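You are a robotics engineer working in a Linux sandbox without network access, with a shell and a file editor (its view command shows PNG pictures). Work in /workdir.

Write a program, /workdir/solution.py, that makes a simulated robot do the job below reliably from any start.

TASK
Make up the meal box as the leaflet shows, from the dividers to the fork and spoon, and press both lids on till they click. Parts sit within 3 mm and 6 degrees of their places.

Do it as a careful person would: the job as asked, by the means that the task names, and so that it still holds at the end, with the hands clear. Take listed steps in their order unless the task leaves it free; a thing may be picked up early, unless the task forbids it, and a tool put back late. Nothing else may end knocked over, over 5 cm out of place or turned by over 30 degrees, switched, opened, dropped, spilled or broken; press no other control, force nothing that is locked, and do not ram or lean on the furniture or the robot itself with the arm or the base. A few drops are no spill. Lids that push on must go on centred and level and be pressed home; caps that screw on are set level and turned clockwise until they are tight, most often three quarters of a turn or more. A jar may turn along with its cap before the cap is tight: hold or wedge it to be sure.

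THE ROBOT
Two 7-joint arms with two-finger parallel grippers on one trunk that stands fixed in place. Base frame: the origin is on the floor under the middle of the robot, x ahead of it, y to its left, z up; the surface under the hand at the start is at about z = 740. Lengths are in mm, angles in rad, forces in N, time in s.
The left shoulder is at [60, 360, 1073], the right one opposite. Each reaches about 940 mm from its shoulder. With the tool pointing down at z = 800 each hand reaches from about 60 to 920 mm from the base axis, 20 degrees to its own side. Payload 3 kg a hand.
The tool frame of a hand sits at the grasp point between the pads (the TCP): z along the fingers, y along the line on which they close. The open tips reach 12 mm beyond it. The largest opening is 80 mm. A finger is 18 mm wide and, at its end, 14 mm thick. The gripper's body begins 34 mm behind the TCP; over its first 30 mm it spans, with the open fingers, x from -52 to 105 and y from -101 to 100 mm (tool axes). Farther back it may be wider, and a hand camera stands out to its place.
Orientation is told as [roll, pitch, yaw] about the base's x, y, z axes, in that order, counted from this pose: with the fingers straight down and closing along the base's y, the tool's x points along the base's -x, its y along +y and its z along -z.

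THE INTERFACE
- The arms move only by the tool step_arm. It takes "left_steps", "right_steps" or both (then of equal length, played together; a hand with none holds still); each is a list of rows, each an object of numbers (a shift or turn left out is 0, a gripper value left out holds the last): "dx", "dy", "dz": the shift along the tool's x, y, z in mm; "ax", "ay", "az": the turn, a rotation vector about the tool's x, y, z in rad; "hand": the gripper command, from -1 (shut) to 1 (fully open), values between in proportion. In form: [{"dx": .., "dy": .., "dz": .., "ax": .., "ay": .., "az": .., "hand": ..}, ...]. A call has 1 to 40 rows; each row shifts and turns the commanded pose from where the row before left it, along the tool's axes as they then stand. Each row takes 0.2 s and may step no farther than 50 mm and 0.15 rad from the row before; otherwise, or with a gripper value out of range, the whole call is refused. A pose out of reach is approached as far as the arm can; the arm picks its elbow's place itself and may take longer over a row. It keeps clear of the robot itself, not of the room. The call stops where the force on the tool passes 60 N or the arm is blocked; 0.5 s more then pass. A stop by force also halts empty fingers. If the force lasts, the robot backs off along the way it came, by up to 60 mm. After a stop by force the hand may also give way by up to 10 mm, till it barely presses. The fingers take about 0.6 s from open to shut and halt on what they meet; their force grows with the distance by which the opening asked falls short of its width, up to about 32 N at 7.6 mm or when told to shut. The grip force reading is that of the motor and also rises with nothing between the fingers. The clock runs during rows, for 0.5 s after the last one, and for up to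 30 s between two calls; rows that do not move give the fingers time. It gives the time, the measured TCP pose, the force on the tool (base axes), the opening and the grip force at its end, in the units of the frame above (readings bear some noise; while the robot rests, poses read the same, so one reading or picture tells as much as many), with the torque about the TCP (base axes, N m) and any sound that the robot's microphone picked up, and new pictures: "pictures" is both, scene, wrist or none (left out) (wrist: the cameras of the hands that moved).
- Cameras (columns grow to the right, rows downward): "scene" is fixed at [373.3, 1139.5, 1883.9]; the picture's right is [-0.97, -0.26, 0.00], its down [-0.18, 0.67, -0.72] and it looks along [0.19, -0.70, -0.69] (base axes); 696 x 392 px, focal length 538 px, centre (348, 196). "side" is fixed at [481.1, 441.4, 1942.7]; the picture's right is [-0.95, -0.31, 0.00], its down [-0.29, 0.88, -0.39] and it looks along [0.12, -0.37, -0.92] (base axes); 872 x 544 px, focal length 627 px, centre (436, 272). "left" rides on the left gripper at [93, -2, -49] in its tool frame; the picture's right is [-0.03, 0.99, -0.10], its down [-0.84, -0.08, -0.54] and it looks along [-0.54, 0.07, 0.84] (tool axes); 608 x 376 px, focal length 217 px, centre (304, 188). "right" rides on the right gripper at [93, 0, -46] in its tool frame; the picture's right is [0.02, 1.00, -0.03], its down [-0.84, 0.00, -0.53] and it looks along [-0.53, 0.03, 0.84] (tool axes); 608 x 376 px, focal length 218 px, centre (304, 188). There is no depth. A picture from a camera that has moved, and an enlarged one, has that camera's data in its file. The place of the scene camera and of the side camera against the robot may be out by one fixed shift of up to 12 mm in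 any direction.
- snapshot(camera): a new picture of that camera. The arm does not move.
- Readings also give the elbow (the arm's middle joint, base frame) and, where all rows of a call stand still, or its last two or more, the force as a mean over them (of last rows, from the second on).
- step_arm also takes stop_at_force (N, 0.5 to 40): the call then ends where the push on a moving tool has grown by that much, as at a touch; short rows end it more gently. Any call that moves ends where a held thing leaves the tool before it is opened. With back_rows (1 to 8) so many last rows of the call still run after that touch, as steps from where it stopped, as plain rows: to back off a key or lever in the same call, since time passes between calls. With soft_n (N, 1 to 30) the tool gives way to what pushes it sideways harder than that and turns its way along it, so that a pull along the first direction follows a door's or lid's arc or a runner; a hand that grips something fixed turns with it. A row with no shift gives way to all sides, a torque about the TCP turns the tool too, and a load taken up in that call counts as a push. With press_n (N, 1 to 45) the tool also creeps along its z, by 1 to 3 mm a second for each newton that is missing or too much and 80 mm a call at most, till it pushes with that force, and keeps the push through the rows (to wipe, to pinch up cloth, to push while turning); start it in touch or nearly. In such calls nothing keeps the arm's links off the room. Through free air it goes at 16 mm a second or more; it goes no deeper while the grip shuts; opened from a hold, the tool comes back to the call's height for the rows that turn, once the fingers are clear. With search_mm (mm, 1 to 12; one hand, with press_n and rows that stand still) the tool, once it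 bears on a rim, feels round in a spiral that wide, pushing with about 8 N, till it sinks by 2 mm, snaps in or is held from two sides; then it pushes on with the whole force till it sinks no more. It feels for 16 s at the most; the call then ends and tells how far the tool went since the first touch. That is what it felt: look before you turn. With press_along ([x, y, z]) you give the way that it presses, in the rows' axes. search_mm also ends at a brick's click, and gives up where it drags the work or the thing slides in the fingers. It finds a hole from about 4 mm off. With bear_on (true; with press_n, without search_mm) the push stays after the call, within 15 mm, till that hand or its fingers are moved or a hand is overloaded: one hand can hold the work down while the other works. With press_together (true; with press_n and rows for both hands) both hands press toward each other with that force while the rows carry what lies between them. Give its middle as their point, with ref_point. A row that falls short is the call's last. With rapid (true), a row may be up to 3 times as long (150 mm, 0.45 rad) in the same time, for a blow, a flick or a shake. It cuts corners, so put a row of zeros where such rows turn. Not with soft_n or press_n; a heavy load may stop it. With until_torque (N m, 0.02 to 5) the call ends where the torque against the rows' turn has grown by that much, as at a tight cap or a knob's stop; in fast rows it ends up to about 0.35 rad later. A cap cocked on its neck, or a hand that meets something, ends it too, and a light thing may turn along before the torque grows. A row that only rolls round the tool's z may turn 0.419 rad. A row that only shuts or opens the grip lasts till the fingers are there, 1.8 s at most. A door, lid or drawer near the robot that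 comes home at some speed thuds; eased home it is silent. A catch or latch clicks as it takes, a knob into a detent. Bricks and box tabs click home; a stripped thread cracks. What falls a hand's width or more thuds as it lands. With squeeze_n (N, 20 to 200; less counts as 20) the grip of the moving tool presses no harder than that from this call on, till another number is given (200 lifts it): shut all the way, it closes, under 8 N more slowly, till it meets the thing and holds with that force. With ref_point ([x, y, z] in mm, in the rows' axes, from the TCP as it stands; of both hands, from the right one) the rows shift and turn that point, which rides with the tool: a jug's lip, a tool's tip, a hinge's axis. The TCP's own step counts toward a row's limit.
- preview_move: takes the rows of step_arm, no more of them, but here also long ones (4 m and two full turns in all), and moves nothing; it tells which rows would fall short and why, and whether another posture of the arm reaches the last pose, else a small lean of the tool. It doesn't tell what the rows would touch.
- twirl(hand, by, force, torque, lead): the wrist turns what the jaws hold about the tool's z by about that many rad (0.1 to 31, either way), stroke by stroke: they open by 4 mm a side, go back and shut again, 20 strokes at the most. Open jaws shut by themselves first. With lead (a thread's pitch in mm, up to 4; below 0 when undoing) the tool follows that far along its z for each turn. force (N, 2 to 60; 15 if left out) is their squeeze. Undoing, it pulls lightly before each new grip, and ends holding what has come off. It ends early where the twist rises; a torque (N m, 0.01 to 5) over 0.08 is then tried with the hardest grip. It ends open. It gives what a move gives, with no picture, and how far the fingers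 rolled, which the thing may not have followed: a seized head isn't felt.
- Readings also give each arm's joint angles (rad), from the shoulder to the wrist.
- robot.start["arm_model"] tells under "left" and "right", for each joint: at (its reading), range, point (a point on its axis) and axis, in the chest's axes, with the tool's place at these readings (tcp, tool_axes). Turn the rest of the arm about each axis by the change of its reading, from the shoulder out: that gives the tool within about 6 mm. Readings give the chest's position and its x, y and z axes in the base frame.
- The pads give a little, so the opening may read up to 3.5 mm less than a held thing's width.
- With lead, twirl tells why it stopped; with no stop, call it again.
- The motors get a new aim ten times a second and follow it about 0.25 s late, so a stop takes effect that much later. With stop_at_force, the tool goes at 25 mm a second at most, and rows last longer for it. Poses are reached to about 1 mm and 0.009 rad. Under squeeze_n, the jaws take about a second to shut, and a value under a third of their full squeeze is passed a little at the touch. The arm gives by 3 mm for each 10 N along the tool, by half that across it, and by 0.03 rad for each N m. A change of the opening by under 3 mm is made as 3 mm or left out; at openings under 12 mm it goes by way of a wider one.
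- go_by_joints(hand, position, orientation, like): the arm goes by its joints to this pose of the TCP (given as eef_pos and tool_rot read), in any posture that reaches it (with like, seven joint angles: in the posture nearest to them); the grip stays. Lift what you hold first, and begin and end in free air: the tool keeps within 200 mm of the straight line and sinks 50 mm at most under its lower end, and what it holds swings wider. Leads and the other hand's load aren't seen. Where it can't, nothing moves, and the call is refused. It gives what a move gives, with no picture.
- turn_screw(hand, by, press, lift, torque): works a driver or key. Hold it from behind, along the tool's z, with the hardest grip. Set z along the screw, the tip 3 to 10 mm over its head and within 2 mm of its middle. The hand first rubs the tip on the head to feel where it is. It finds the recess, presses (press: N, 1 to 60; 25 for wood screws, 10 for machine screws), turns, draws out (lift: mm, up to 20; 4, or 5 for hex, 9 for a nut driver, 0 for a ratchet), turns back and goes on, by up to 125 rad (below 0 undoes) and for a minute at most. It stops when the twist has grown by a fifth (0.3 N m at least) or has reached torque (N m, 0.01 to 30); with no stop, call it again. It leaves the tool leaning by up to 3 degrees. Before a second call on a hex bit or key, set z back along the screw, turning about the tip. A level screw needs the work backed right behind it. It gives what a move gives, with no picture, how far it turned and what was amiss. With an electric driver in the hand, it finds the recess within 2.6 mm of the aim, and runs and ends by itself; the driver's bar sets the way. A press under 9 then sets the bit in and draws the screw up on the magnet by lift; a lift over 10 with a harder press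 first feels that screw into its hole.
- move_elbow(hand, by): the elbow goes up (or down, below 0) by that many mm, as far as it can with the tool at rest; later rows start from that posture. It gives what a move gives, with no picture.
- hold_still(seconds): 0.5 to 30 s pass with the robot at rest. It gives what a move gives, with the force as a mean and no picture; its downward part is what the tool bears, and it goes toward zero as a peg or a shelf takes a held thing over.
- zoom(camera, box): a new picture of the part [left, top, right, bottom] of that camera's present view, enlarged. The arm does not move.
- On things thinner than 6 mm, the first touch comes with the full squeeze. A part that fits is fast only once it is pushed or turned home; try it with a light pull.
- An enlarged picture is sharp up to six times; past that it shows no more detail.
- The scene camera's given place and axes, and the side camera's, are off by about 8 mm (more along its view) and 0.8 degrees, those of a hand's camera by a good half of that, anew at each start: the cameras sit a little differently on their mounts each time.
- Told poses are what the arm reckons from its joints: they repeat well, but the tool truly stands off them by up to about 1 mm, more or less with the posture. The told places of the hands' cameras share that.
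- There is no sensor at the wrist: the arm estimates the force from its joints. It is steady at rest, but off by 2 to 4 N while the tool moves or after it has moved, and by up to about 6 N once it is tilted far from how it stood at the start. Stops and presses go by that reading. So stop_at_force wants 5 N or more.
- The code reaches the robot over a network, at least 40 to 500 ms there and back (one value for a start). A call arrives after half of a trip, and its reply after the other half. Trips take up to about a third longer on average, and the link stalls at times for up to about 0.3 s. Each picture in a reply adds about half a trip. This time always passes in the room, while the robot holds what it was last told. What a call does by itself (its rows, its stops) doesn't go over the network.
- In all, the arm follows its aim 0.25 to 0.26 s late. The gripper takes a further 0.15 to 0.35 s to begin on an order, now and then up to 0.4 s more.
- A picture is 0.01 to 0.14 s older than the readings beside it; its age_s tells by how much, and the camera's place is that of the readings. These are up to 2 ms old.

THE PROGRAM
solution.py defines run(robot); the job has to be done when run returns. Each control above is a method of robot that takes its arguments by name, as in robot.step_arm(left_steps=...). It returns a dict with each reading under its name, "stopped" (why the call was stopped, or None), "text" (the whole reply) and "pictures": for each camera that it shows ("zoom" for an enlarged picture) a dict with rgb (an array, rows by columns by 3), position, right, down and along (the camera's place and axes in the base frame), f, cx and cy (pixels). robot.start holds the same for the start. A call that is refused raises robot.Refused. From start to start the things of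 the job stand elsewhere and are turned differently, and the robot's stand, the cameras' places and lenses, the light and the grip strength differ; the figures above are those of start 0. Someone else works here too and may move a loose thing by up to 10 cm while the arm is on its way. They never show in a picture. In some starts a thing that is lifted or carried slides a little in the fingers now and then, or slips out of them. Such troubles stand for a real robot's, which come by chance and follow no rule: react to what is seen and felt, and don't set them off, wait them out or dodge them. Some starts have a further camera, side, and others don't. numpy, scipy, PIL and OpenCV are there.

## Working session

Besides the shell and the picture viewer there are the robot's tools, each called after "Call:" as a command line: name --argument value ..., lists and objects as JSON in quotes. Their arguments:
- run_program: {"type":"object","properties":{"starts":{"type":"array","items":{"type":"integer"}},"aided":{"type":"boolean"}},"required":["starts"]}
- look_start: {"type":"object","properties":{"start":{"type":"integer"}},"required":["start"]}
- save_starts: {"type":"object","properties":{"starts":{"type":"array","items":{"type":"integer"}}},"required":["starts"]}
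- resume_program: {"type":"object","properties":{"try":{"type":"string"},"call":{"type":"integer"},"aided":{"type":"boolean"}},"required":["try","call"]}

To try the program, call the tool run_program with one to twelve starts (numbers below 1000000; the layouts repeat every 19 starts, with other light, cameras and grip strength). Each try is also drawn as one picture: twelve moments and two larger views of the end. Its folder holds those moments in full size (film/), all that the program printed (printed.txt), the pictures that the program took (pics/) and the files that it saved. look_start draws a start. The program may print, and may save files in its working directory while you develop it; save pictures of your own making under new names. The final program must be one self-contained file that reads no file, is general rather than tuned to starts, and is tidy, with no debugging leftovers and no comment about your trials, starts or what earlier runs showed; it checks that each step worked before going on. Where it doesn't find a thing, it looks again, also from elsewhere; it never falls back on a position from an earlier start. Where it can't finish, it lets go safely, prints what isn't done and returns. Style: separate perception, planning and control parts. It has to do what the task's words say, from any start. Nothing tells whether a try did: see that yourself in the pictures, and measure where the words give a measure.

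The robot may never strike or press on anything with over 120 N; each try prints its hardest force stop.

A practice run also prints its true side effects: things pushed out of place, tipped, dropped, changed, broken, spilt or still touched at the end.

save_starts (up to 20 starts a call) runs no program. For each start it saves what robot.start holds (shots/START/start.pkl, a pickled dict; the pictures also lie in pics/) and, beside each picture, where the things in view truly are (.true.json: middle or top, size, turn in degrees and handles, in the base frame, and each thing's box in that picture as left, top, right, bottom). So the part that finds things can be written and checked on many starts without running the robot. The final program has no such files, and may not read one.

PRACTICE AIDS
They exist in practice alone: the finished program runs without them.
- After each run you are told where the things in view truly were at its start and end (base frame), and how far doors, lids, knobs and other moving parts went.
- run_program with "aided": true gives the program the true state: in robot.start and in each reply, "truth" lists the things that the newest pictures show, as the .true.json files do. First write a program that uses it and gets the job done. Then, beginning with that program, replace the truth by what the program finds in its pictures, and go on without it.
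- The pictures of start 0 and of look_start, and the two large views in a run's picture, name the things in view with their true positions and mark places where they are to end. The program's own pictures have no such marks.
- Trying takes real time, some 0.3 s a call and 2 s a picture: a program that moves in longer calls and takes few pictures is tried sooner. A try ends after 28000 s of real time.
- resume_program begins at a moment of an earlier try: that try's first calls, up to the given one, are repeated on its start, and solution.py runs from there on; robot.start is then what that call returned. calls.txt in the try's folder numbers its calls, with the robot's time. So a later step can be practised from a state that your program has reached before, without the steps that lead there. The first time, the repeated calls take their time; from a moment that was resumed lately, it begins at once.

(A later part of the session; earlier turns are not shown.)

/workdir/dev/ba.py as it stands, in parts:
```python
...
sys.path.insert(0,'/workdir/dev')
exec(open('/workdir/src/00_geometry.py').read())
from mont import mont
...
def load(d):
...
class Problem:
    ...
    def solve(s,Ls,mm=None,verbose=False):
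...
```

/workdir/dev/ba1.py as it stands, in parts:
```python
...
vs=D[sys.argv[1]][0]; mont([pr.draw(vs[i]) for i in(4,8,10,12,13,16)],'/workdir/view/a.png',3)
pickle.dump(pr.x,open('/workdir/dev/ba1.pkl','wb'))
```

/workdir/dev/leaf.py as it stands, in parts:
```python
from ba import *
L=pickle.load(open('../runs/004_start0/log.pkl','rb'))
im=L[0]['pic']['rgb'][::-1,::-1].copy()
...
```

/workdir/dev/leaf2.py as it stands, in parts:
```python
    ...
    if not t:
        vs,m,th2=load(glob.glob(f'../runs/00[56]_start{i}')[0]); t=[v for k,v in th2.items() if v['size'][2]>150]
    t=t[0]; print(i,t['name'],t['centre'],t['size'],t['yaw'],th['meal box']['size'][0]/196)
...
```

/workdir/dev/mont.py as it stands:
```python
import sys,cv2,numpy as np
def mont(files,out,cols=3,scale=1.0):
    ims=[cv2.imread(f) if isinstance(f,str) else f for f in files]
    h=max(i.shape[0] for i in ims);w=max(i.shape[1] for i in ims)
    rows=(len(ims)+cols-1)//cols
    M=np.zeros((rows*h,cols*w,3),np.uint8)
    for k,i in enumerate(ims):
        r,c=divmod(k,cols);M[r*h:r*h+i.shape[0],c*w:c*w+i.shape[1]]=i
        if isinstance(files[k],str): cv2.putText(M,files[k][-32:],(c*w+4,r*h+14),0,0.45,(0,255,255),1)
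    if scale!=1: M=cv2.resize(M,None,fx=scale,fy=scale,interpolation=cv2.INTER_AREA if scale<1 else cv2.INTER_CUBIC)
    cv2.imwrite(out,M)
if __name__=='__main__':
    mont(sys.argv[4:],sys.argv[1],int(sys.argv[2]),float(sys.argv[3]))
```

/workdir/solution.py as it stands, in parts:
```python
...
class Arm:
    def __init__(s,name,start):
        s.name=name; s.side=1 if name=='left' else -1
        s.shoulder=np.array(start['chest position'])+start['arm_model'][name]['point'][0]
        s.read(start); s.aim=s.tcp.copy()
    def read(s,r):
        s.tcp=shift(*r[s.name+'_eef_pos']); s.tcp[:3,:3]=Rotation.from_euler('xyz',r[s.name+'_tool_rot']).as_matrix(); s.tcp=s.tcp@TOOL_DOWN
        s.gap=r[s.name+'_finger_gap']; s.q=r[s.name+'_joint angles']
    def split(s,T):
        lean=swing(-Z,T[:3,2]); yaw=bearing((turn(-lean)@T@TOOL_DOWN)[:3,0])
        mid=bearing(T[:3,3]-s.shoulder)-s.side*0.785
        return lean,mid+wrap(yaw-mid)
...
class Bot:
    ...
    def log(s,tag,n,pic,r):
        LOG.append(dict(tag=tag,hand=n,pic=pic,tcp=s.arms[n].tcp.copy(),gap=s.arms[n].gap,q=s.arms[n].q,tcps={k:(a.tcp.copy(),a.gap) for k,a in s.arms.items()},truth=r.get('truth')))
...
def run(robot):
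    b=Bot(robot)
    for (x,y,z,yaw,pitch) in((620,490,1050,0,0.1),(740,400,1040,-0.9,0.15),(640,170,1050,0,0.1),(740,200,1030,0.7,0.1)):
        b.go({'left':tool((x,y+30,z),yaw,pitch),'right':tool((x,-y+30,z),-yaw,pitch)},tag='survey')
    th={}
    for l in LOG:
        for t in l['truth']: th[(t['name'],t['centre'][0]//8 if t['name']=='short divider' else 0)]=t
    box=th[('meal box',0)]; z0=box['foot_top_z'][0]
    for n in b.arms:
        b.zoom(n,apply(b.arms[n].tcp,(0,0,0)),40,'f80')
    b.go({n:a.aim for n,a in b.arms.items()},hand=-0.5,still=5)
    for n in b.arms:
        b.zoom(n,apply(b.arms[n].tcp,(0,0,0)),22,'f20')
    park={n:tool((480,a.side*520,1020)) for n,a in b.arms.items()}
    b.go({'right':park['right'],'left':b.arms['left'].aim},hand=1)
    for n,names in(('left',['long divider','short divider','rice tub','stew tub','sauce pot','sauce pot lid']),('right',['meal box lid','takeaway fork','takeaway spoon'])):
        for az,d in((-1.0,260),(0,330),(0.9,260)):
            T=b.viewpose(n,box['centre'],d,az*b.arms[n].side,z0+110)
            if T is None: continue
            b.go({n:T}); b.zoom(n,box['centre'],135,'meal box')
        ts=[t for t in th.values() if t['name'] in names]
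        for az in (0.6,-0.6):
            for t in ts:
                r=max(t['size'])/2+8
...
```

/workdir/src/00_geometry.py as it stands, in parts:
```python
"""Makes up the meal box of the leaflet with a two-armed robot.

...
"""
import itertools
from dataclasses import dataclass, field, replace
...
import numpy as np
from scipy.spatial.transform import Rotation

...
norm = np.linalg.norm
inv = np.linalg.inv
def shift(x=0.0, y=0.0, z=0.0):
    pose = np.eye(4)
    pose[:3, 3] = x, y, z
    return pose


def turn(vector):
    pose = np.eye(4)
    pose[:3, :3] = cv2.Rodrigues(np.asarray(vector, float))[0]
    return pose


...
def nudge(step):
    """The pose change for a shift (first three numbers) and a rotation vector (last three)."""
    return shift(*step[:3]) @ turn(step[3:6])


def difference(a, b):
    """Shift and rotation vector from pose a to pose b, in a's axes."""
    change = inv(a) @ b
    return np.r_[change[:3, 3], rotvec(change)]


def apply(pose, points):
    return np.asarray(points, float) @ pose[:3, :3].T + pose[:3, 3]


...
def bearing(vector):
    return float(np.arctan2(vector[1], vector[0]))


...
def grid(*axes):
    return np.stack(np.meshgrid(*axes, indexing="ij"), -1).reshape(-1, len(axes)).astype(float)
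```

View /workdir/view/a.png

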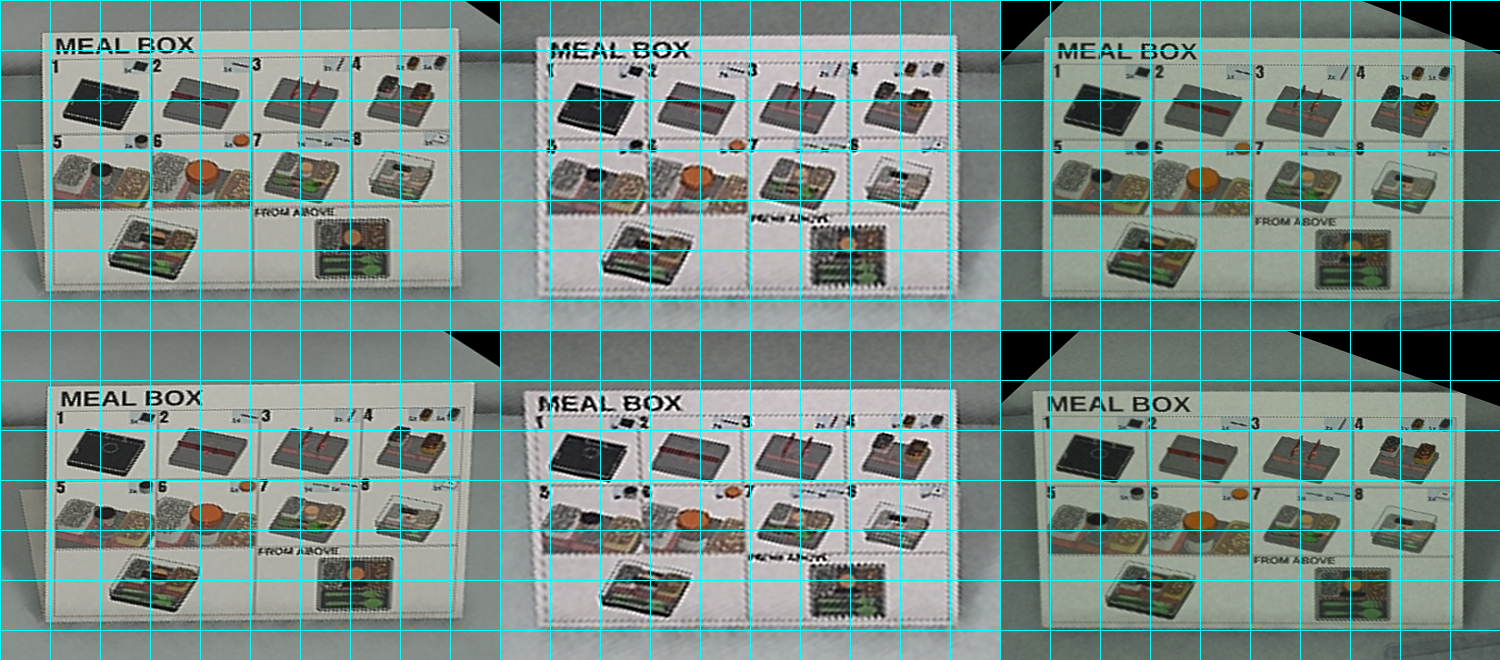

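```bash
cd /workdir
python3 - <<'E'
s=open('/workdir/src/00_geometry.py').read()
s=s.replace("from scipy.spatial.transform import Rotation","from scipy.spatial import ConvexHull\nfrom scipy.spatial.transform import Rotation")
s+='''

def about(point, change):
    """The same pose change, with its turn made about the given point."""
    return shift(*point) @ change @ shift(*-np.asarray(point, float))


def levelled(pose):
    return shift(*pose[:3, 3]) @ turn(Z * bearing(pose[:3, 0]))


def ramp(value, low, high):
    return np.clip((value - low) / (high - low), 0, 1)
'''
open('/workdir/src/00_geometry.py','w').write(s)
E
cat > src/10_shapes.py <<'E'


# ======================================================================================
# Shapes: the parts at their nominal size (origin at the middle of the foot) and the hand
# ======================================================================================

def oblong(a, b, r, z):
    """Corners of a level rectangle with half-sides a and b, rounded with radius r."""
    angle = (np.arange(4)[:, None] + np.linspace(0, 1, 4)).ravel() * np.pi / 2
    centres = np.repeat([(1, 1), (-1, 1), (-1, -1), (1, -1)], 4, axis=0) * [a - r, b - r]
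    return np.c_[centres + r * np.c_[np.cos(angle), np.sin(angle)], np.full(16, z)]


def circle(r, z, y=0.0, count=32):
    angle = np.arange(count) * 2 * np.pi / count
    return np.c_[r * np.cos(angle), y + r * np.sin(angle), np.full(count, z)]


def border(a, b, z, count=6):
    """Points spread over the sides of a level rectangle."""
    t = np.linspace(-0.8, 0.8, count)
    return np.vstack([grid(a * t, (-b, b), [z]), grid((-a, a), b * t, [z])])


def loft(x, half_width, middle, half_height, y=0.0):
    """Convex pieces of a bar along x with oval sections."""
    oval = circle(1, 0, count=8)[:, [2, 0, 1]]
    sections = [oval * [0, w, h] + [a, b, c] for a, b, c, w, h in np.broadcast(x, y, middle, half_width, half_height)]
    return [np.vstack(pair) for pair in zip(sections, sections[1:])]


class Body:
    """A rigid shape made of convex pieces, each given by its corners."""

    def __init__(self, pieces, spacing=4.0):
        self.pieces = pieces
        hulls = [ConvexHull(piece) for piece in pieces]
        planes = [np.unique(hull.equations.round(3), axis=0) for hull in hulls]
        self.planes = np.vstack(planes)
        self.first_planes = np.cumsum([0] + [len(p) for p in planes[:-1]])
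        self.corners = np.vstack(pieces)
        self.low, self.high = self.corners.min(0), self.corners.max(0)
        self.skin = np.vstack([self._spread(hull, spacing) for hull in hulls])

    @staticmethod
    def _spread(hull, spacing):
        points = [hull.points]
        for a, b, c in hull.points[hull.simplices]:
            t = grid(*(np.linspace(0, 1, int(length / spacing * 1.5) + 2)
                       for length in (max(norm(b - a), norm(c - a)), norm(c - b))))
            points.append(a + t[:, :1] * (b - a + t[:, 1:] * (c - b)))
        points = np.vstack(points)
        return points[np.unique(np.floor(points / spacing), axis=0, return_index=True)[1]]

    def _heights(self, points):
        return points @ self.planes[:, :3].T + self.planes[:, 3]

    def distance(self, points, limit):
        """How near the points come to the shape (below 0: inside it), up to a limit."""
        near = points[((points > self.low - limit) & (points < self.high + limit)).all(1)]
        if not len(near):
            return limit
        return min(limit, np.maximum.reduceat(self._heights(near), self.first_planes, axis=1).min())

    def hides(self, eye, points, margin):
        """Which of the sight lines from the eye to the points pass through the shape."""
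        a, b = self._heights(eye) - margin, self._heights(points) - margin
        crossing = a / np.where(a == b, 1e-9, a - b)
        enter = np.where(a > 0, np.where(b < 0, crossing, 2.0), 0.0)
        leave = np.where((a <= 0) & (b > 0), crossing, 1.0)
        return (np.maximum.reduceat(enter, self.first_planes, axis=1)
                < np.minimum.reduceat(leave, self.first_planes, axis=1)).any(1)


@dataclass(eq=False)
class Outline:
    """Convex pieces whose joint silhouette (or only their overlap) stands out by a tone."""
    tone: str
    pieces: list
    overlap: bool = False


@dataclass(eq=False)
class Pattern:
    """Points of a thing that show a colour and points round them that do not, for a first search."""
    colour: str
    grain: float
    on: np.ndarray
    off: np.ndarray


@dataclass(eq=False)
class Kind:
    name: str
    body: Body
    outlines: list
    pattern: Pattern = None
    folds: int = 1                      # how many times it looks the same in one turn about z; 0 if round
    faces: tuple = (np.eye(4),)         # the ways in which it can lie on a level surface
    scales: bool = True                 # whether it shares the size factor of the set
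    opaque: Body = None                 # what blocks the view, if not the whole body


FLOOR = 3.0
WALL = 3.0
BOX_X, BOX_Y, BOX_Z = 98.0, 90.0, 30.0
RING_Y = 36.0
DIVIDER_Z = 24.7
TUB_X, TUB_Y, TUB_Z = 29.0, 46.8, 43.7
POT_R, POT_Z = 22.15, 33.85
CAP_R, CAP_Z = 25.6, 12.35
HANDLE_Y, HANDLE_Z = 6.72, 57.8
NECK_Y, NECK_Z = 3.8, 10.0
BOARD_Z = 9.5


def box_kind():
    arc = np.linspace(0, np.pi / 2, 4)
    rings = [(1.5 * (1 - np.cos(t)), BOX_Z - 1.5 * (1 - np.sin(t))) for t in arc]
    rings += [(0.77 + 2.5 * (1 - np.cos(t)), 2.5 * (1 - np.sin(t))) for t in arc]
    shell = np.vstack([oblong(BOX_X - inset, BOX_Y - inset, 5.8 - inset, z) for inset, z in rings])
    pieces = [grid((-BOX_X, BOX_X), (-BOX_Y, BOX_Y), (0, FLOOR))]
    for side in (-1, 1):
        pieces += [grid((side * BOX_X, side * (BOX_X - WALL)), (-BOX_Y, BOX_Y), (0, BOX_Z)),
                   grid((-BOX_X, BOX_X), (side * BOX_Y, side * (BOX_Y - WALL)), (0, BOX_Z))]
    outlines = [Outline("dark", [shell]), Outline("light", [circle(24.7, 9.3, RING_Y)]),
                Outline("dark", [circle(21.25, 9.3, RING_Y)])]
    on = np.vstack([border(80, 76, 18), border(60, 66, 18)])
    return Kind("box", Body(pieces, 8), outlines, Pattern("dark", 6, on, border(118, 114, 18)))


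def divider_kind(name, half_length, ribs):
    pieces = [np.vstack([grid((-half_length, half_length), (-1.4, 1.4), (2.5, DIVIDER_Z)),
                         grid((2.2 - half_length, half_length - 2.2), (-1.4, 1.4), [0])])]
    pieces += [grid((x + 2 * side, x + 5 * side), (-5.46, 5.46), (0, 23.7)) for x in ribs for side in (-1, 1)]
    along = np.linspace(4 - half_length, half_length - 4, 11)
    ends = np.outer((-1, 1), half_length + np.array([6, 10, 14])).ravel()
    off = np.vstack([grid(along, (-12, 12), [12]), grid(along, [0], (-8, 33)), grid(ends, [0], (6, 12, 18))])
    flat = shift(z=5.46 if ribs else 1.4) @ turn(X * np.pi / 2)
    return Kind(name, Body(pieces), [Outline("red", pieces)], Pattern("red", 2.5, grid(along, [0], (5, 12, 20)), off),
                folds=2, faces=(np.eye(4), flat))


def tub_kind(name, tone, colour):
    rim = oblong(TUB_X, TUB_Y, 11, TUB_Z)
    outlines = [Outline(tone, [rim]), Outline("shade", [oblong(TUB_X - 2.8, TUB_Y - 2.8, 8.2, TUB_Z)])]
    on = np.vstack([border(22, 39, 42), border(10, 25, 42, 4)])
    return Kind(name, Body([np.vstack([rim, oblong(26.3, 42.9, 10, 0)])]), outlines,
                Pattern(colour, 3, on, border(39, 57, 42)), folds=2)


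def pot_kind():
    shell = np.vstack([circle(POT_R, POT_Z), circle(20.3, 0)])
    sauce = Outline("dark", [circle(21.0, POT_Z), circle(20.8, POT_Z - 3.5)], overlap=True)
    on = np.vstack([circle(15, 31, count=12), circle(7, 31, count=6)])
    return Kind("sauce pot", Body([shell]), [sauce], Pattern("sauce", 3, on, circle(26, 33, count=16)), folds=0)


def cap_kind():
    shell = np.vstack([circle(CAP_R, 0), circle(CAP_R, CAP_Z - 1.5), circle(CAP_R - 1.5, CAP_Z)])
    on = np.vstack([circle(21, 9, count=12), circle(10, 9, count=6)])
    return Kind("pot lid", Body([shell]), [Outline("orange", [shell])],
                Pattern("orange", 3, on, circle(32, 9, count=16)), folds=0)


def cutlery_kind(name, pieces, on, off):
    over = shift(z=12) @ turn(X * np.pi)
    mirrored = [np.vstack([points, np.multiply(points, (1, -1, 1))]) for points in (on, off)]
    return Kind(name, Body(pieces), [Outline("green", pieces)], Pattern("green", 2.5, *mirrored),
                faces=(np.eye(4), over))


def fork_kind():
    pieces = loft((-82, -78, -68, -45, -20, 2, 18, 25, 35, 43, 50),
                  (2.6, 6.4, 7, 6.2, 4.6, 3.6, 3.8, 6.7, 11.6, 12.6, 12.7),
                  (2, 2.1, 2.2, 4.6, 8, 10.1, 8.4, 5.6, 3.3, 2, 1.3),
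                  (1.2, 1.8, 1.9, 1.9, 1.9, 2, 1.9, 1.6, 1.2, 1, 1))
    for k in (-1, -1 / 3, 1 / 3, 1):
        pieces += loft((49, 66, 82), (2.2, 2, 0.7), (1.3, 3.1, 9.1), (1, 1, 0.6), k * np.array([10.2, 9.4, 8.9]))
    on = [(-76, 2, 2), (-60, 2, 3), (-45, 1, 5), (-25, 0, 8), (-5, 0, 10), (15, 0, 9), (30, 3, 4), (38, 7, 3),
          (46, 8, 2), (46, 2, 2), (58, 3, 2), (68, 3, 4)]
    off = [(-89, 0, 2), (-70, 12, 2), (-55, 12, 4), (-40, 11, 5), (-15, 10, 8), (10, 9, 9), (22, 12, 7), (42, 17, 2),
           (52, 17, 2), (62, 16, 3), (89, 4, 9)]
    return cutlery_kind("fork", pieces, on, off)


def spoon_kind():
    pieces = loft((-78.3, -74, -64, -42, -18, 4, 20, 26), (2.6, 6.5, 7, 6.2, 4.7, 3.7, 3.85, 6),
                  (2.2, 2.1, 2.6, 4.95, 8.3, 10.1, 9.4, 7.7), (1.2, 1.8, 1.9, 1.9, 1.9, 2, 1.9, 1.6))
    rim = loft((26, 32, 41, 51, 62, 71, 76, 78.3), (6, 12.1, 16.15, 17.4, 15.4, 11.45, 7.1, 2.2), 8.3, 0.7)
    belly = [circle(1, z, count=12) * (a, b, 1) + (51, 0, 0) for a, b, z in ((19, 12.5, 3.6), (8, 5, 0.4))]
    on = [(-73, 2, 2), (-60, 2, 3), (-45, 1, 5), (-25, 0, 8), (-5, 0, 10), (15, 0, 9), (33, 6, 7), (42, 13, 8),
          (51, 14, 8), (60, 12, 8), (70, 6, 8), (60, 0, 6)]
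    off = [(-85, 0, 2), (-70, 12, 2), (-55, 12, 4), (-40, 11, 5), (-15, 10, 8), (10, 9, 9), (20, 11, 9), (42, 22, 8),
           (60, 21, 8), (76, 14, 8), (84, 3, 9)]
    return cutlery_kind("spoon", pieces + [np.vstack(rim + belly)], on, off)


def lid_kind():
    handle = np.vstack([oblong(34.7, HANDLE_Y, 2.1, z) for z in (36.1, HANDLE_Z)])
    cover = grid((-101.5, 101.5), (-93.5, 93.5), (0, 36))
    along = np.linspace(-29, 29, 7)
    off = np.vstack([grid(along, (-18, 18), [50]), grid((-45, 45), (-6, 0, 6), [50]), border(60, 40, 50, 3)])
    return Kind("box lid", Body([cover, handle], 6), [Outline("dark", [handle])],
                Pattern("dark", 3, grid(along, (-3, 3), (42, 53)), off), folds=2, opaque=Body([handle]))


def leaflet_kind():
    def face(x, z):
        points = grid(x, [0], z)
        return points + np.outer(points[:, 2] * 0.577 - 96.5, Y)

    wedge = np.vstack([face((-210, 210), (0, 265)), grid((-210, 210), [96.5], [0])])
    on = np.vstack([face((-120, -100, -80, 80, 100, 120), (30, 55)), face((-170, -130, -70, -30, 50), [105]),
                    face((-150, -50, 50), [193])])
    off = face((-190, -165, -35, -10, 10, 35, 165, 190), (20, 50))
    return Kind("leaflet", Body([wedge], 40), [], Pattern("print", 8, on, off), scales=False)


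BOX, POT, CAP, FORK, SPOON, LID = box_kind(), pot_kind(), cap_kind(), fork_kind(), spoon_kind(), lid_kind()
LONG = divider_kind("long divider", 94.45, (-29.5, 29.5))
SHORT = divider_kind("short divider", 50.4, ())
RICE = tub_kind("rice tub", "white", "rice")
STEW = tub_kind("stew tub", "yellow", "stew")
LEAFLET = leaflet_kind()

# The hand in its tool frame; a finger has its own frame, with the pad's face at y = 0.
TIP = 12.45
PAD = np.vstack([oblong(8.76, 12.0, 4.3, y)[:, [0, 2, 1]] for y in (0, 9.44)]) + (0, 0, TIP - 12.0)
PAD[:, 2] = np.maximum(PAD[:, 2], -5.0)
FINGER = Kind("finger", Body([grid((-9, 9), (0, 14), (-5, TIP)),
                              np.vstack([grid((-9, 9), (0, 14), [-5]), grid((-10.5, 10.5), (2, 26), (-23, -36))])], 2.5),
              [Outline("dark", [PAD])], scales=False)
PALM = Kind("hand", Body([np.vstack([grid((-14, 14), (-94, 94), [-33]), grid((-22, 22), (-102, 102), [-42]),
                                     grid((-32, 32), (-102, 102), [-95])]),
                          grid((-53, -25), (-16, 16), (-44, -95)), grid((80, 114), (-25, 25), (-39, -95)),
                          grid((20, 90), (-22, 22), (-62, -100)),
                          np.vstack([circle(48, z, count=12) for z in (-95, -260)])], 7), [], scales=False)
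E
cat > src/20_perception.py <<'E'


# ======================================================================================
# Perception: things, pictures, and fitting the one to the other
# ======================================================================================

@dataclass(eq=False)
class Thing:
    kind: Kind
    pose: np.ndarray                    # in the base frame, or in the tool frame of its holder
    scale: float = 1.0
    holder: str = None

    def frame(self, tools=None):
        """Takes nominal shape points to the base frame."""
        parent = tools[self.holder] if self.holder else np.eye(4)
        return parent @ self.pose @ np.diag([self.scale] * 3 + [1.0])

    @property
    def middle(self):
        return apply(self.pose, self.scale * (self.kind.body.low + self.kind.body.high) / 2)

    @property
    def radius(self):
        return self.scale * norm(self.kind.body.high - self.kind.body.low) / 2

    @property
    def skin(self):
        return apply(self.pose, self.scale * self.kind.body.skin)


def hand_things(hand, gap):
    fingers = [Thing(FINGER, turn(Z * angle) @ shift(y=gap / 2), holder=hand) for angle in (0, np.pi)]
    return fingers + [Thing(PALM, np.eye(4), holder=hand)]


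@dataclass(eq=False)
class Mount:
    """Where a hand's camera sits in its tool frame: as told, and the error found by calibration."""
    told: np.ndarray
    error: np.ndarray = field(default_factory=lambda: np.zeros(6))

    @property
    def pose(self):
        return self.told @ nudge(self.error)


@dataclass(eq=False)
class View:
    """A picture from a hand's camera, with the state of both hands when it was taken."""
    rgb: np.ndarray
    focal: float
    centre: np.ndarray
    hand: str
    mount: Mount
    tools: dict
    gaps: dict

    @property
    def camera(self):
        return self.tools[self.hand] @ self.mount.pose

    @property
    def hands(self):
        return [thing for hand, gap in self.gaps.items() for thing in hand_things(hand, gap)]

    def pixels(self, points):
        """Where points given in the camera's frame fall in the picture."""
        return self.centre + self.focal * points[:, :2] / points[:, 2:]

    def shows(self, pixels, margin=5):
        return ((pixels > margin) & (pixels < np.array(self.rgb.shape[1::-1]) - 1 - margin)).all(1)

    def uncovered(self, things):
        """A mask of the pixels that neither the hands nor these things cover."""
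        mask = np.ones(self.rgb.shape[:2], np.uint8)
        for thing in self.hands + list(things):
            to_camera = inv(self.camera) @ thing.frame(self.tools)
            for piece in (thing.kind.opaque or thing.kind.body).pieces:
                corners = in_front(apply(to_camera, piece))
                if len(corners) and not (thing.kind is PALM and thing.holder == self.hand and piece[:, 0].min() > 0):
                    cv2.fillConvexPoly(mask, cv2.convexHull(self.pixels(corners).astype(np.int32)), 0)
        return cv2.erode(mask, np.ones((5, 5), np.uint8))


def in_front(corners, depth=8.0):
    """The part of a convex piece that lies before the camera."""
    front, back = corners[corners[:, 2] >= depth], corners[corners[:, 2] < depth]
    if not len(front) or not len(back):
        return front
    t = (front[:, None, 2:] - depth) / (front[:, None, 2:] - back[None, :, 2:])
    return np.vstack([front, (front[:, None] * (1 - t) + back[None] * t).reshape(-1, 3)])


# ---- Colours and the first search ----------------------------------------------------

@functools.lru_cache(maxsize=16)
def colour_maps(view):
    """How much each pixel has each colour, judged against the table as the picture shows it."""
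    logs = np.log(cv2.GaussianBlur(view.rgb.astype(np.float32), (0, 0), 0.6) + 8)
    sample = logs[::4, ::4].reshape(-1, 3)
    sample = sample[sample[:, 2] >= np.percentile(sample[:, 2], 60)]
    logs -= np.median(sample, axis=0)
    light, u, v = logs.mean(2), logs[..., 0] - logs[..., 1], logs[..., 1] - logs[..., 2]
    grey = ramp(np.abs(u + v), 0.32, 0.16)
    detail = np.abs(light - cv2.GaussianBlur(light, (0, 0), 2))
    rough = cv2.medianBlur(cv2.blur(detail, (3, 3)), 5)
    return {
        "red": ramp(u - v, 0.25, 0.5) * ramp(u, 0.35, 0.55) * ramp(logs[..., 0], -1.5, -1.1),
        "orange": ramp(u + v, 0.55, 0.8) * ramp(v, 0.15, 0.3) * ramp(u, 0.25, 0.38),
        "green": ramp(v - u, 0.35, 0.65) * ramp(-u, 0.05, 0.2),
        "dark": ramp(-light, 0.4, 0.8) * ramp(u + v, 0.35, 0.2) * ramp(-u, 0.3, 0.15),
        "sauce": ramp(-light, 0.8, 1.4) * ramp(-logs[..., 0], 0.7, 1.1),
        "rice": grey * ramp(light, -0.6, -0.3) * (ramp(light, -0.1, 0.3) + ramp(rough, 0.012, 0.035)) / 2,
        "stew": ramp(u + v, 0.2, 0.4) * ramp(u, -0.1, 0.05) * ramp(rough, 0.025, 0.06),
        "print": ramp(-light, -0.1, 0.8),
        "table": grey * ramp(-light, 0.85, 0.55),
    }


def level_map(views, images, masks, corner, shape, grain):
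    """The mean of the views' images on a level grid, and how well each cell is seen."""
    total, seen = np.zeros((2, *shape), np.float32)
    for view, image, mask in zip(views, images, masks):
        lens = np.array([[view.focal, 0, view.centre[0]], [0, view.focal, view.centre[1]], [0, 0, 1]])
        mapping = lens @ inv(view.camera)[:3] @ np.c_[np.r_[Y * grain, 0], np.r_[X * grain, 0], np.r_[corner, 1]]
        depth = np.add.outer(mapping[2, 1] * np.arange(shape[0], dtype=np.float32),
                             mapping[2, 0] * np.arange(shape[1], dtype=np.float32) + mapping[2, 2])
        value, weight = (cv2.warpPerspective(layer, mapping, shape[::-1], flags=cv2.WARP_INVERSE_MAP | cv2.INTER_LINEAR)
                         for layer in (image, mask))
        weight = weight * (depth > 30) / (1 + (depth / 400) ** 2)
        total += weight * value
        seen += weight
    return total / np.maximum(seen, 1e-6), seen


def spot(kind, scale, views, window, feet, known=(), count=3):
    """Likely places of a kind, best first. Window: x and y ranges; feet: the range of its foot's height."""
    pattern, grain = kind.pattern, kind.pattern.grain
    probes = np.vstack([pattern.on, pattern.off]) * scale
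    weights = np.r_[np.full(len(pattern.on), 1 / len(pattern.on)), np.full(len(pattern.off), -1 / len(pattern.off))]
    span = norm(probes[:, :2], axis=1).max()
    yaws = np.arange(0, 2 * np.pi / kind.folds, 1.5 * grain / span) if kind.folds else [0.0]
    heights = np.concatenate([apply(face, probes)[:, 2] for face in kind.faces])
    pad = 2 * span + 20
    corner = np.array([window[0][0] - pad, window[1][0] - pad, feet[0] + heights.min() - grain])
    size = (np.array([window[0][1] + pad, window[1][1] + pad, feet[1] + heights.max() + 3 * grain]) - corner) / grain
    size = tuple(int(n) for n in size)
    images, masks = [colour_maps(view)[pattern.colour] for view in views], [view.uncovered(known) for view in views]
    levels = [level_map(views, images, masks, corner + Z * grain * k, size[:2], grain) for k in range(size[2])]
    volume = np.stack([(mean * seen + 0.05) / (seen + 0.15) for mean, seen in levels], -1)
    strides = np.array([size[1] * size[2], size[2], 1])
    edge = int(pad / grain)
    found = []
    for face in kind.faces:
        anchor = apply(face, probes[0])
        low, high = ((np.array(feet) + anchor[2] - corner[2]) / grain).round().astype(int)
        cells = np.argwhere(volume[edge:-edge, edge:-edge, low:high + 1] > 0.35) + (edge, edge, low)
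        if not len(cells):
            continue
        turns = [turn(Z * yaw) @ shift(*-anchor) @ face for yaw in yaws]
        offsets = [(apply(pose, probes) / grain).round().astype(int) @ strides for pose in turns]
        scores = np.array([volume.ravel()[(cells @ strides)[:, None] + offset] @ weights for offset in offsets])
        for cell in np.argsort(-scores.max(0))[:400]:
            best = scores[:, cell].argmax()
            found.append((scores[best, cell], Thing(kind, shift(*(corner + grain * cells[cell])) @ turns[best], scale)))
    places = []
    for score, thing in sorted(found, key=lambda entry: -entry[0]):
        if len(places) < count and all(norm(thing.middle - other.middle) > 25 for _, other in places):
            places.append((score, thing))
    return places


# ---- Outlines and their fit ----------------------------------------------------------

# For each tone: the weights of the logarithms of red, green and blue, and what is added before taking them.
TONES = {"dark": ((-0.67, -0.67, -0.67), 100), "light": ((0.33, 0.33, 0.33), 10), "shade": ((-0.5, -0.5, 0), 10),
         "red": ((1, -1, 0), 10), "orange": ((1, 0, -1), 10), "green": ((-0.7, 1, -0.3), 10),
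         "white": ((0, 0.5, 0.8), 10), "yellow": ((0.2, 1.1, -0.8), 10)}


def silhouette(view, pieces, overlap, spacing=5.0):
    """Points along the outline of convex pieces (camera frame), and its outward normals in the picture."""
    starts, ends, first = [], [], [0]
    for corners in filter(len, map(in_front, pieces)):
        ring = corners[cv2.convexHull(view.pixels(corners).astype(np.float32), returnPoints=False)[:, 0]]
        starts.append(ring)
        ends.append(np.roll(ring, -1, axis=0))
        first.append(first[-1] + len(ring))
    if not starts:
        return np.zeros((0, 3)), np.zeros((0, 2))
    a, b = np.vstack(starts), np.vstack(ends)
    sides = view.pixels(b) - view.pixels(a)
    lengths = norm(sides, axis=1) + 1e-9
    normals = sides[:, ::-1] * (1, -1) / lengths[:, None]
    run = np.r_[0, np.cumsum(lengths)]
    stations = np.arange(spacing / 2, run[-1], spacing)
    side = np.searchsorted(run, stations) - 1
    t = (stations - run[side]) / lengths[side]
    t = (t * a[side, 2] / (t * a[side, 2] + (1 - t) * b[side, 2]))[:, None]
    points = a[side] * (1 - t) + b[side] * t
    keep = view.shows(view.pixels(points))
    points, side = points[keep], side[keep]
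    beside = view.pixels(points) + normals[side] * (-0.01 if overlap else 1.5)
    outside = np.maximum.reduceat(beside @ normals.T - (view.pixels(a) * normals).sum(1), first[:-1], axis=1) > 0
    keep = ~outside.any(1) if overlap else outside.all(1)
    return points[keep], normals[side[keep]]


def unhidden(view, points, tone, others):
    """Which outline points (camera frame) are neither behind another thing nor before one of their own tone."""
    clear = np.ones(len(points), bool)
    rays = points / norm(points, axis=1, keepdims=True)
    camera = view.camera
    for other in others:
        to_other = inv(other.frame(view.tools)) @ camera
        body = other.kind.opaque or other.kind.body
        middle = apply(inv(to_other), (body.low + body.high) / 2)
        near = clear & (middle @ middle - (rays @ middle) ** 2 < (other.radius + 2) ** 2)
        if near.any():
            alike = any(outline.tone == tone for outline in other.kind.outlines[:1]) and other.kind is not BOX
            ends = points[near] + rays[near] * (300 if alike else -3)
            clear[near] = ~body.hides(to_other[:3, 3], apply(to_other, ends), 0.8)
    return clear


def find_edges(view, pixels, normals, tone, reach):
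    """How far along each normal the tone falls off, and by how much."""
    steps = np.arange(-reach - 3, reach + 4.0)
    profile = 0.0
    for aside in (-1.5, 0, 1.5):
        at = pixels[:, None] + steps[:, None] * normals[:, None] + aside * (normals[:, ::-1] * (-1, 1))[:, None]
        profile = profile + cv2.remap(view.rgb, at.astype(np.float32), None, cv2.INTER_LINEAR,
                                      borderMode=cv2.BORDER_REPLICATE) / 3
    weights, offset = TONES[tone]
    level = np.log(profile + offset) @ np.array(weights)
    drop = (level[:, 1:-5] + level[:, 2:-4] - level[:, 4:-2] - level[:, 5:-1]) / 2
    rows = np.arange(len(pixels))
    best = np.argmax(drop * np.exp(-0.5 * (steps[3:-3] / reach) ** 2), axis=1)
    window = profile[rows[:, None], best[:, None] + np.arange(7)]
    slope = np.maximum((np.diff(window, axis=1) * (window[:, 5] - window[:, 1])[:, None]).sum(2), 0) ** 2 + 1e-9
    return steps[3:-3][best] + slope @ (np.arange(6) - 2.5) / slope.sum(1), drop[rows, best]


@dataclass
class Match:
    """A thing's visible outline in one view, against the edges found near it."""
    points: np.ndarray
    normals: np.ndarray
    offsets: np.ndarray
    weights: np.ndarray
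    hits: np.ndarray


def match(view, thing, others, reach, drift=np.zeros(3)):
    """Looks for the thing's edges up to reach mm from where they should be."""
    to_camera = shift(*drift) @ inv(view.camera) @ thing.frame(view.tools)
    hands = [h for h in view.hands if h.holder != view.hand or FINGER is h.kind is not thing.kind]
    others = [other for other in others if other is not thing] + hands
    found = [(np.zeros((0, 3)), np.zeros((0, 2)), np.zeros(0), np.zeros(0), np.zeros(0, bool))]
    for outline in thing.kind.outlines:
        points, normals = silhouette(view, [apply(to_camera, piece) for piece in outline.pieces], outline.overlap)
        clear = unhidden(view, points, outline.tone, others)
        if clear.sum() < 3:
            continue
        points, normals = points[clear], normals[clear]
        per_mm = view.focal / np.median(points[:, 2])
        span = int(np.clip(reach * per_mm, 2, 90))
        offsets, drop = find_edges(view, view.pixels(points), normals, outline.tone, span)
        weights = ramp(drop, 0.06, 0.26) / (1 + (offsets / (0.25 * span + 0.2)) ** 2) ** 2 / (1 + 0.4 * span) ** 2
        found.append((points, normals, offsets, weights, (drop > 0.07) & (np.abs(offsets) < max(1.0, 0.6 * per_mm))))
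    return Match(*map(np.concatenate, zip(*found)))


def fit(leeways, views, others, reaches, mounts=(), sizing=False):
    """Moves things until their outlines lie on the edges in the views.

    leeways gives each thing's expected error: shifts and turns along the axes of its parent frame. The errors of
    the given camera mounts (for which the fingers serve as well) and the things' size can be fitted along with them.
    Returns, for each thing, a row (outline points on an edge, outline points in sight) for each view.
    """
    spreads = {**leeways, **{view: [0.25] * 3 for view in views}, **{m: [3, 3, 8, 0.006, 0.006, 0.006] for m in mounts},
               "size": [0.05 if sizing else 1e-6]}
    limits = np.cumsum([0] + [len(spread) for spread in spreads.values()])
    slots = {key: np.arange(a, b) for key, a, b in zip(spreads, limits, limits[1:])}
    stiffness = 1 / np.concatenate(list(spreads.values())) ** 2
    state = np.zeros(limits[-1])
    for mount in mounts:
        state[slots[mount]] = mount.error
    begun = {thing: (thing.pose, thing.scale, np.zeros(3) if thing.holder else thing.middle) for thing in leeways}
    tally = {thing: np.zeros((len(views), 2)) for thing in leeways}
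    for reach in reaches:
        normal, pull = np.diag(stiffness), -stiffness * state
        for index, view in enumerate(views):
            fingers = hand_things(view.hand, view.gaps[view.hand])[:2] if view.mount in mounts else []
            for thing in list(leeways) + fingers:
                found = match(view, thing, others, reach, state[slots[view]] * (thing.holder != view.hand))
                points, depth = found.points, found.points[:, 2:]
                slope = view.focal / depth * np.c_[found.normals, -(found.normals * points[:, :2] / depth).sum(1)]
                columns = {view: slope} if thing.holder != view.hand else {}
                if view.mount in mounts:
                    columns[view.mount] = -np.c_[slope, np.cross(points, slope)]
                if thing in leeways:
                    tally[thing][index] = found.hits.sum(), len(points)
                    to_parent = inv(view.tools[thing.holder]) @ view.camera if thing.holder else view.camera
                    points, slope = apply(to_parent, points), slope @ to_parent[:3, :3].T
                    columns[thing] = np.c_[slope, np.cross(points - begun[thing][2] - state[slots[thing][:3]], slope)]
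                    columns["size"] = ((points - thing.pose[:3, 3]) * slope).sum(1, keepdims=True)
                used, rows = np.concatenate([slots[key] for key in columns]), np.hstack(list(columns.values()))
                normal[np.ix_(used, used)] += rows.T @ (found.weights[:, None] * rows)
                pull[used] += rows.T @ (found.weights * found.offsets)
        state += np.linalg.solve(normal, pull)
        for thing, (pose, scale, pivot) in begun.items():
            thing.pose = about(pivot, nudge(state[slots[thing]])) @ pose
            thing.scale = scale * (1 + state[-1])
        for mount in mounts:
            mount.error = state[slots[mount]]
    return tally


def quality(tally):
    """The share of an outline that lies on edges; low where little of it is in sight."""
    hits, seen = np.reshape(tally, (-1, 2)).sum(0)
    return hits / (seen + 5)
E
sed -i 's/^import itertools/import functools\nimport itertools/' src/00_geometry.py
cat > dev/build.py <<'E'
import glob,sys
s=''.join(open(f).read() for f in sorted(glob.glob('/workdir/src/*.py')))
for extra in sys.argv[1:]: s+='\n\n'+open(extra).read()
open('/workdir/solution.py','w').write(s); compile(s,'solution.py','exec'); print(len(s.splitlines()),'lines')
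E
cat > dev/lib.py <<'E'
"""loads src/*.py into this namespace, plus helpers for the old datasets"""
import glob,sys,pickle,time,json,os
os.environ['OMP_NUM_THREADS']='1'
for _f in sorted(glob.glob('/workdir/src/*.py')): exec(compile(open(_f).read(),_f,'exec'))
sys.path.insert(0,'/workdir/dev')
from mont import mont
np.set_printoptions(precision=2,suppress=True,linewidth=170)
cv2.setNumThreads(1)
NAMES={'meal box':BOX,'long divider':LONG,'short divider':SHORT,'short divider2':SHORT,'rice tub':RICE,'stew tub':STEW,'sauce pot':POT,'sauce pot lid':CAP,'takeaway fork':FORK,'takeaway spoon':SPOON,'meal box lid':LID,'meal box leaflet':LEAFLET}
DIRS=sorted(glob.glob('/workdir/runs/00[56]_*'),key=lambda s:int(s.split('start')[1]))
def campose(c):
    T=shift(*c['position']); U,_,V=np.linalg.svd(np.stack([c['right'],c['down'],c['along']],1)); T[:3,:3]=U@V; return T
def tpose(t): return shift(*t['centre'])@turn(Z*np.radians(t['yaw']))@shift(z=-t['size'][2]/2)
def old(d,cal=True):
    L=pickle.load(open(d+'/log.pkl','rb')); mounts={}; x=pickle.load(open('/workdir/dev/ba1.pkl','rb')); key='../runs/'+d.split('/')[-1]
    for h in('left','right'):
        Ms=[inv(l['tcp'])@campose(l['pic']) for l in L if l['hand']==h]
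        mounts[h]=Mount(Ms[0]@nudge(np.median([difference(Ms[0],M) for M in Ms],0)))
        if cal: mounts[h].error=x[key,h].copy()
    vs=[]
    for l in L:
        c=l['pic']; tools={k:v[0] for k,v in l['tcps'].items()}; tools[l['hand']]=campose(c)@inv(mounts[l['hand']].told)
        v=View(c['rgb'],c['f'],np.array([c['cx'],c['cy']])-.5,l['hand'],mounts[l['hand']],tools,{k:v[1] for k,v in l['tcps'].items()}); v.tag=l['tag']; v.truth=l['truth']; vs.append(v)
    return vs,mounts,truths(vs[:8]),x[key,'s'][0]
def truths(vs):
    th={}
    for v in vs:
        for t in v.truth:
            k=t['name']
            if k=='short divider' and k in th and norm(np.subtract(th[k]['centre'],t['centre']))>10: k+='2'
            th[k]=t
    return th
def draw(v,things,others=(),k=1,g=.7):
    im=(255*(v.rgb[...,::-1]/255.)**g).astype(np.uint8); im=cv2.resize(im,None,fx=k,fy=k,interpolation=cv2.INTER_CUBIC)
    for t in things:
        m=match(v,t,others,.7)
        for a,h in zip(v.pixels(m.points),m.hits): cv2.circle(im,tuple(np.round(((a+.5)*k-.5)*16).astype(int)),14,(0,255,255) if h else (255,0,255),-1,cv2.LINE_AA,4)
    return im[::-1,::-1].copy()
E
cat > dev/t_spot.py <<'E'
from lib import *
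for d in DIRS[int(sys.argv[1])::int(sys.argv[2])]:
    vs,mounts,th,s=old(d); z=th['meal box']['foot_top_z'][0]; out=d.split('start')[1]+':'
    for n,k in NAMES.items():
        if n=='short divider2' or (len(sys.argv)>3 and not any(a in n for a in sys.argv[3:])): continue
        t0=time.time()
        win=((900,1300),(-500,500)) if k is LEAFLET else((440,1040),(-660,720))
        c=spot(k,s if k.scales else 1,vs[:8],win,(z-1,z+1) if k in(LEAFLET,BOX) else (z-1,z+20))
        ts=[t for m,t in th.items() if m.rstrip('2')==n]
        out+=f' |{k.name[:5]} '+' '.join('%.2f%s'%(sc,'*' if ts and min(norm((t.middle-q['centre'])[:2]) for q in ts)<(8 if k.scales else 20) else '') for sc,t in c)+' %.0fs'%(time.time()-t0)
    print(out,flush=True)
E
cd dev; (python3 t_spot.py 0 8 & python3 t_spot.py 4 8; wait)
```

```text
4: |box 0.82* 0.75 0.68 0s |long  0.78* 0.54 1s |short 0.69 0.69 0.61* 1s |rice  0.72* 0s |stew  0.79* 0s |sauce 0.77* 0.47 0.41 0s |pot l 0.88* 0s |fork 0.92* 0.70 1s |spoon 0.86 0.83* 1s |box l 0.89* 2s |leafl 0.69* 0.58 0.58 0s
0: |box 0.75* 0.64 0.56 0s |long  0.70* 0.47 2s |short 0.70* 0.68* 0.61 1s |rice  0.70* 0s |stew  0.85* 0s |sauce 0.81* 0.48 0.40 0s |pot l 0.89* 0.39 0s |fork 0.91* 0.78 1s |spoon 0.90* 0.77 1s |box l 0.92* 2s |leafl 0.52 0.49 0.45 0s
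12: |box 0.88* 0s |long  0.79* 0.56 0.39 1s |short 0.76* 0.73* 0.72 1s |rice  0.64* 1s |stew  0.87* 0s |sauce 0.85* 0.51 0.49 0s |pot l 0.94* 0.35 0s |fork 0.92* 0.78 1s |spoon 0.90* 0.82 1s |box l 0.84* 2s |leafl 0.59* 0.56 0.47 0s
8: |box 0.81* 0.70 0.70 0s |long  0.83* 0.47 2s |short 0.84* 0.82* 0.69 1s |rice  0.63* 1s |stew  0.67* 0.57 0s |sauce 0.82* 0.46 0.42 0s |pot l 0.93* 0.50 0.36 0s |fork 0.91* 0.80 1s |spoon 0.92* 0.80 1s |box l 0.90* 2s |leafl 0.48* 0.40 0.34 0s
```

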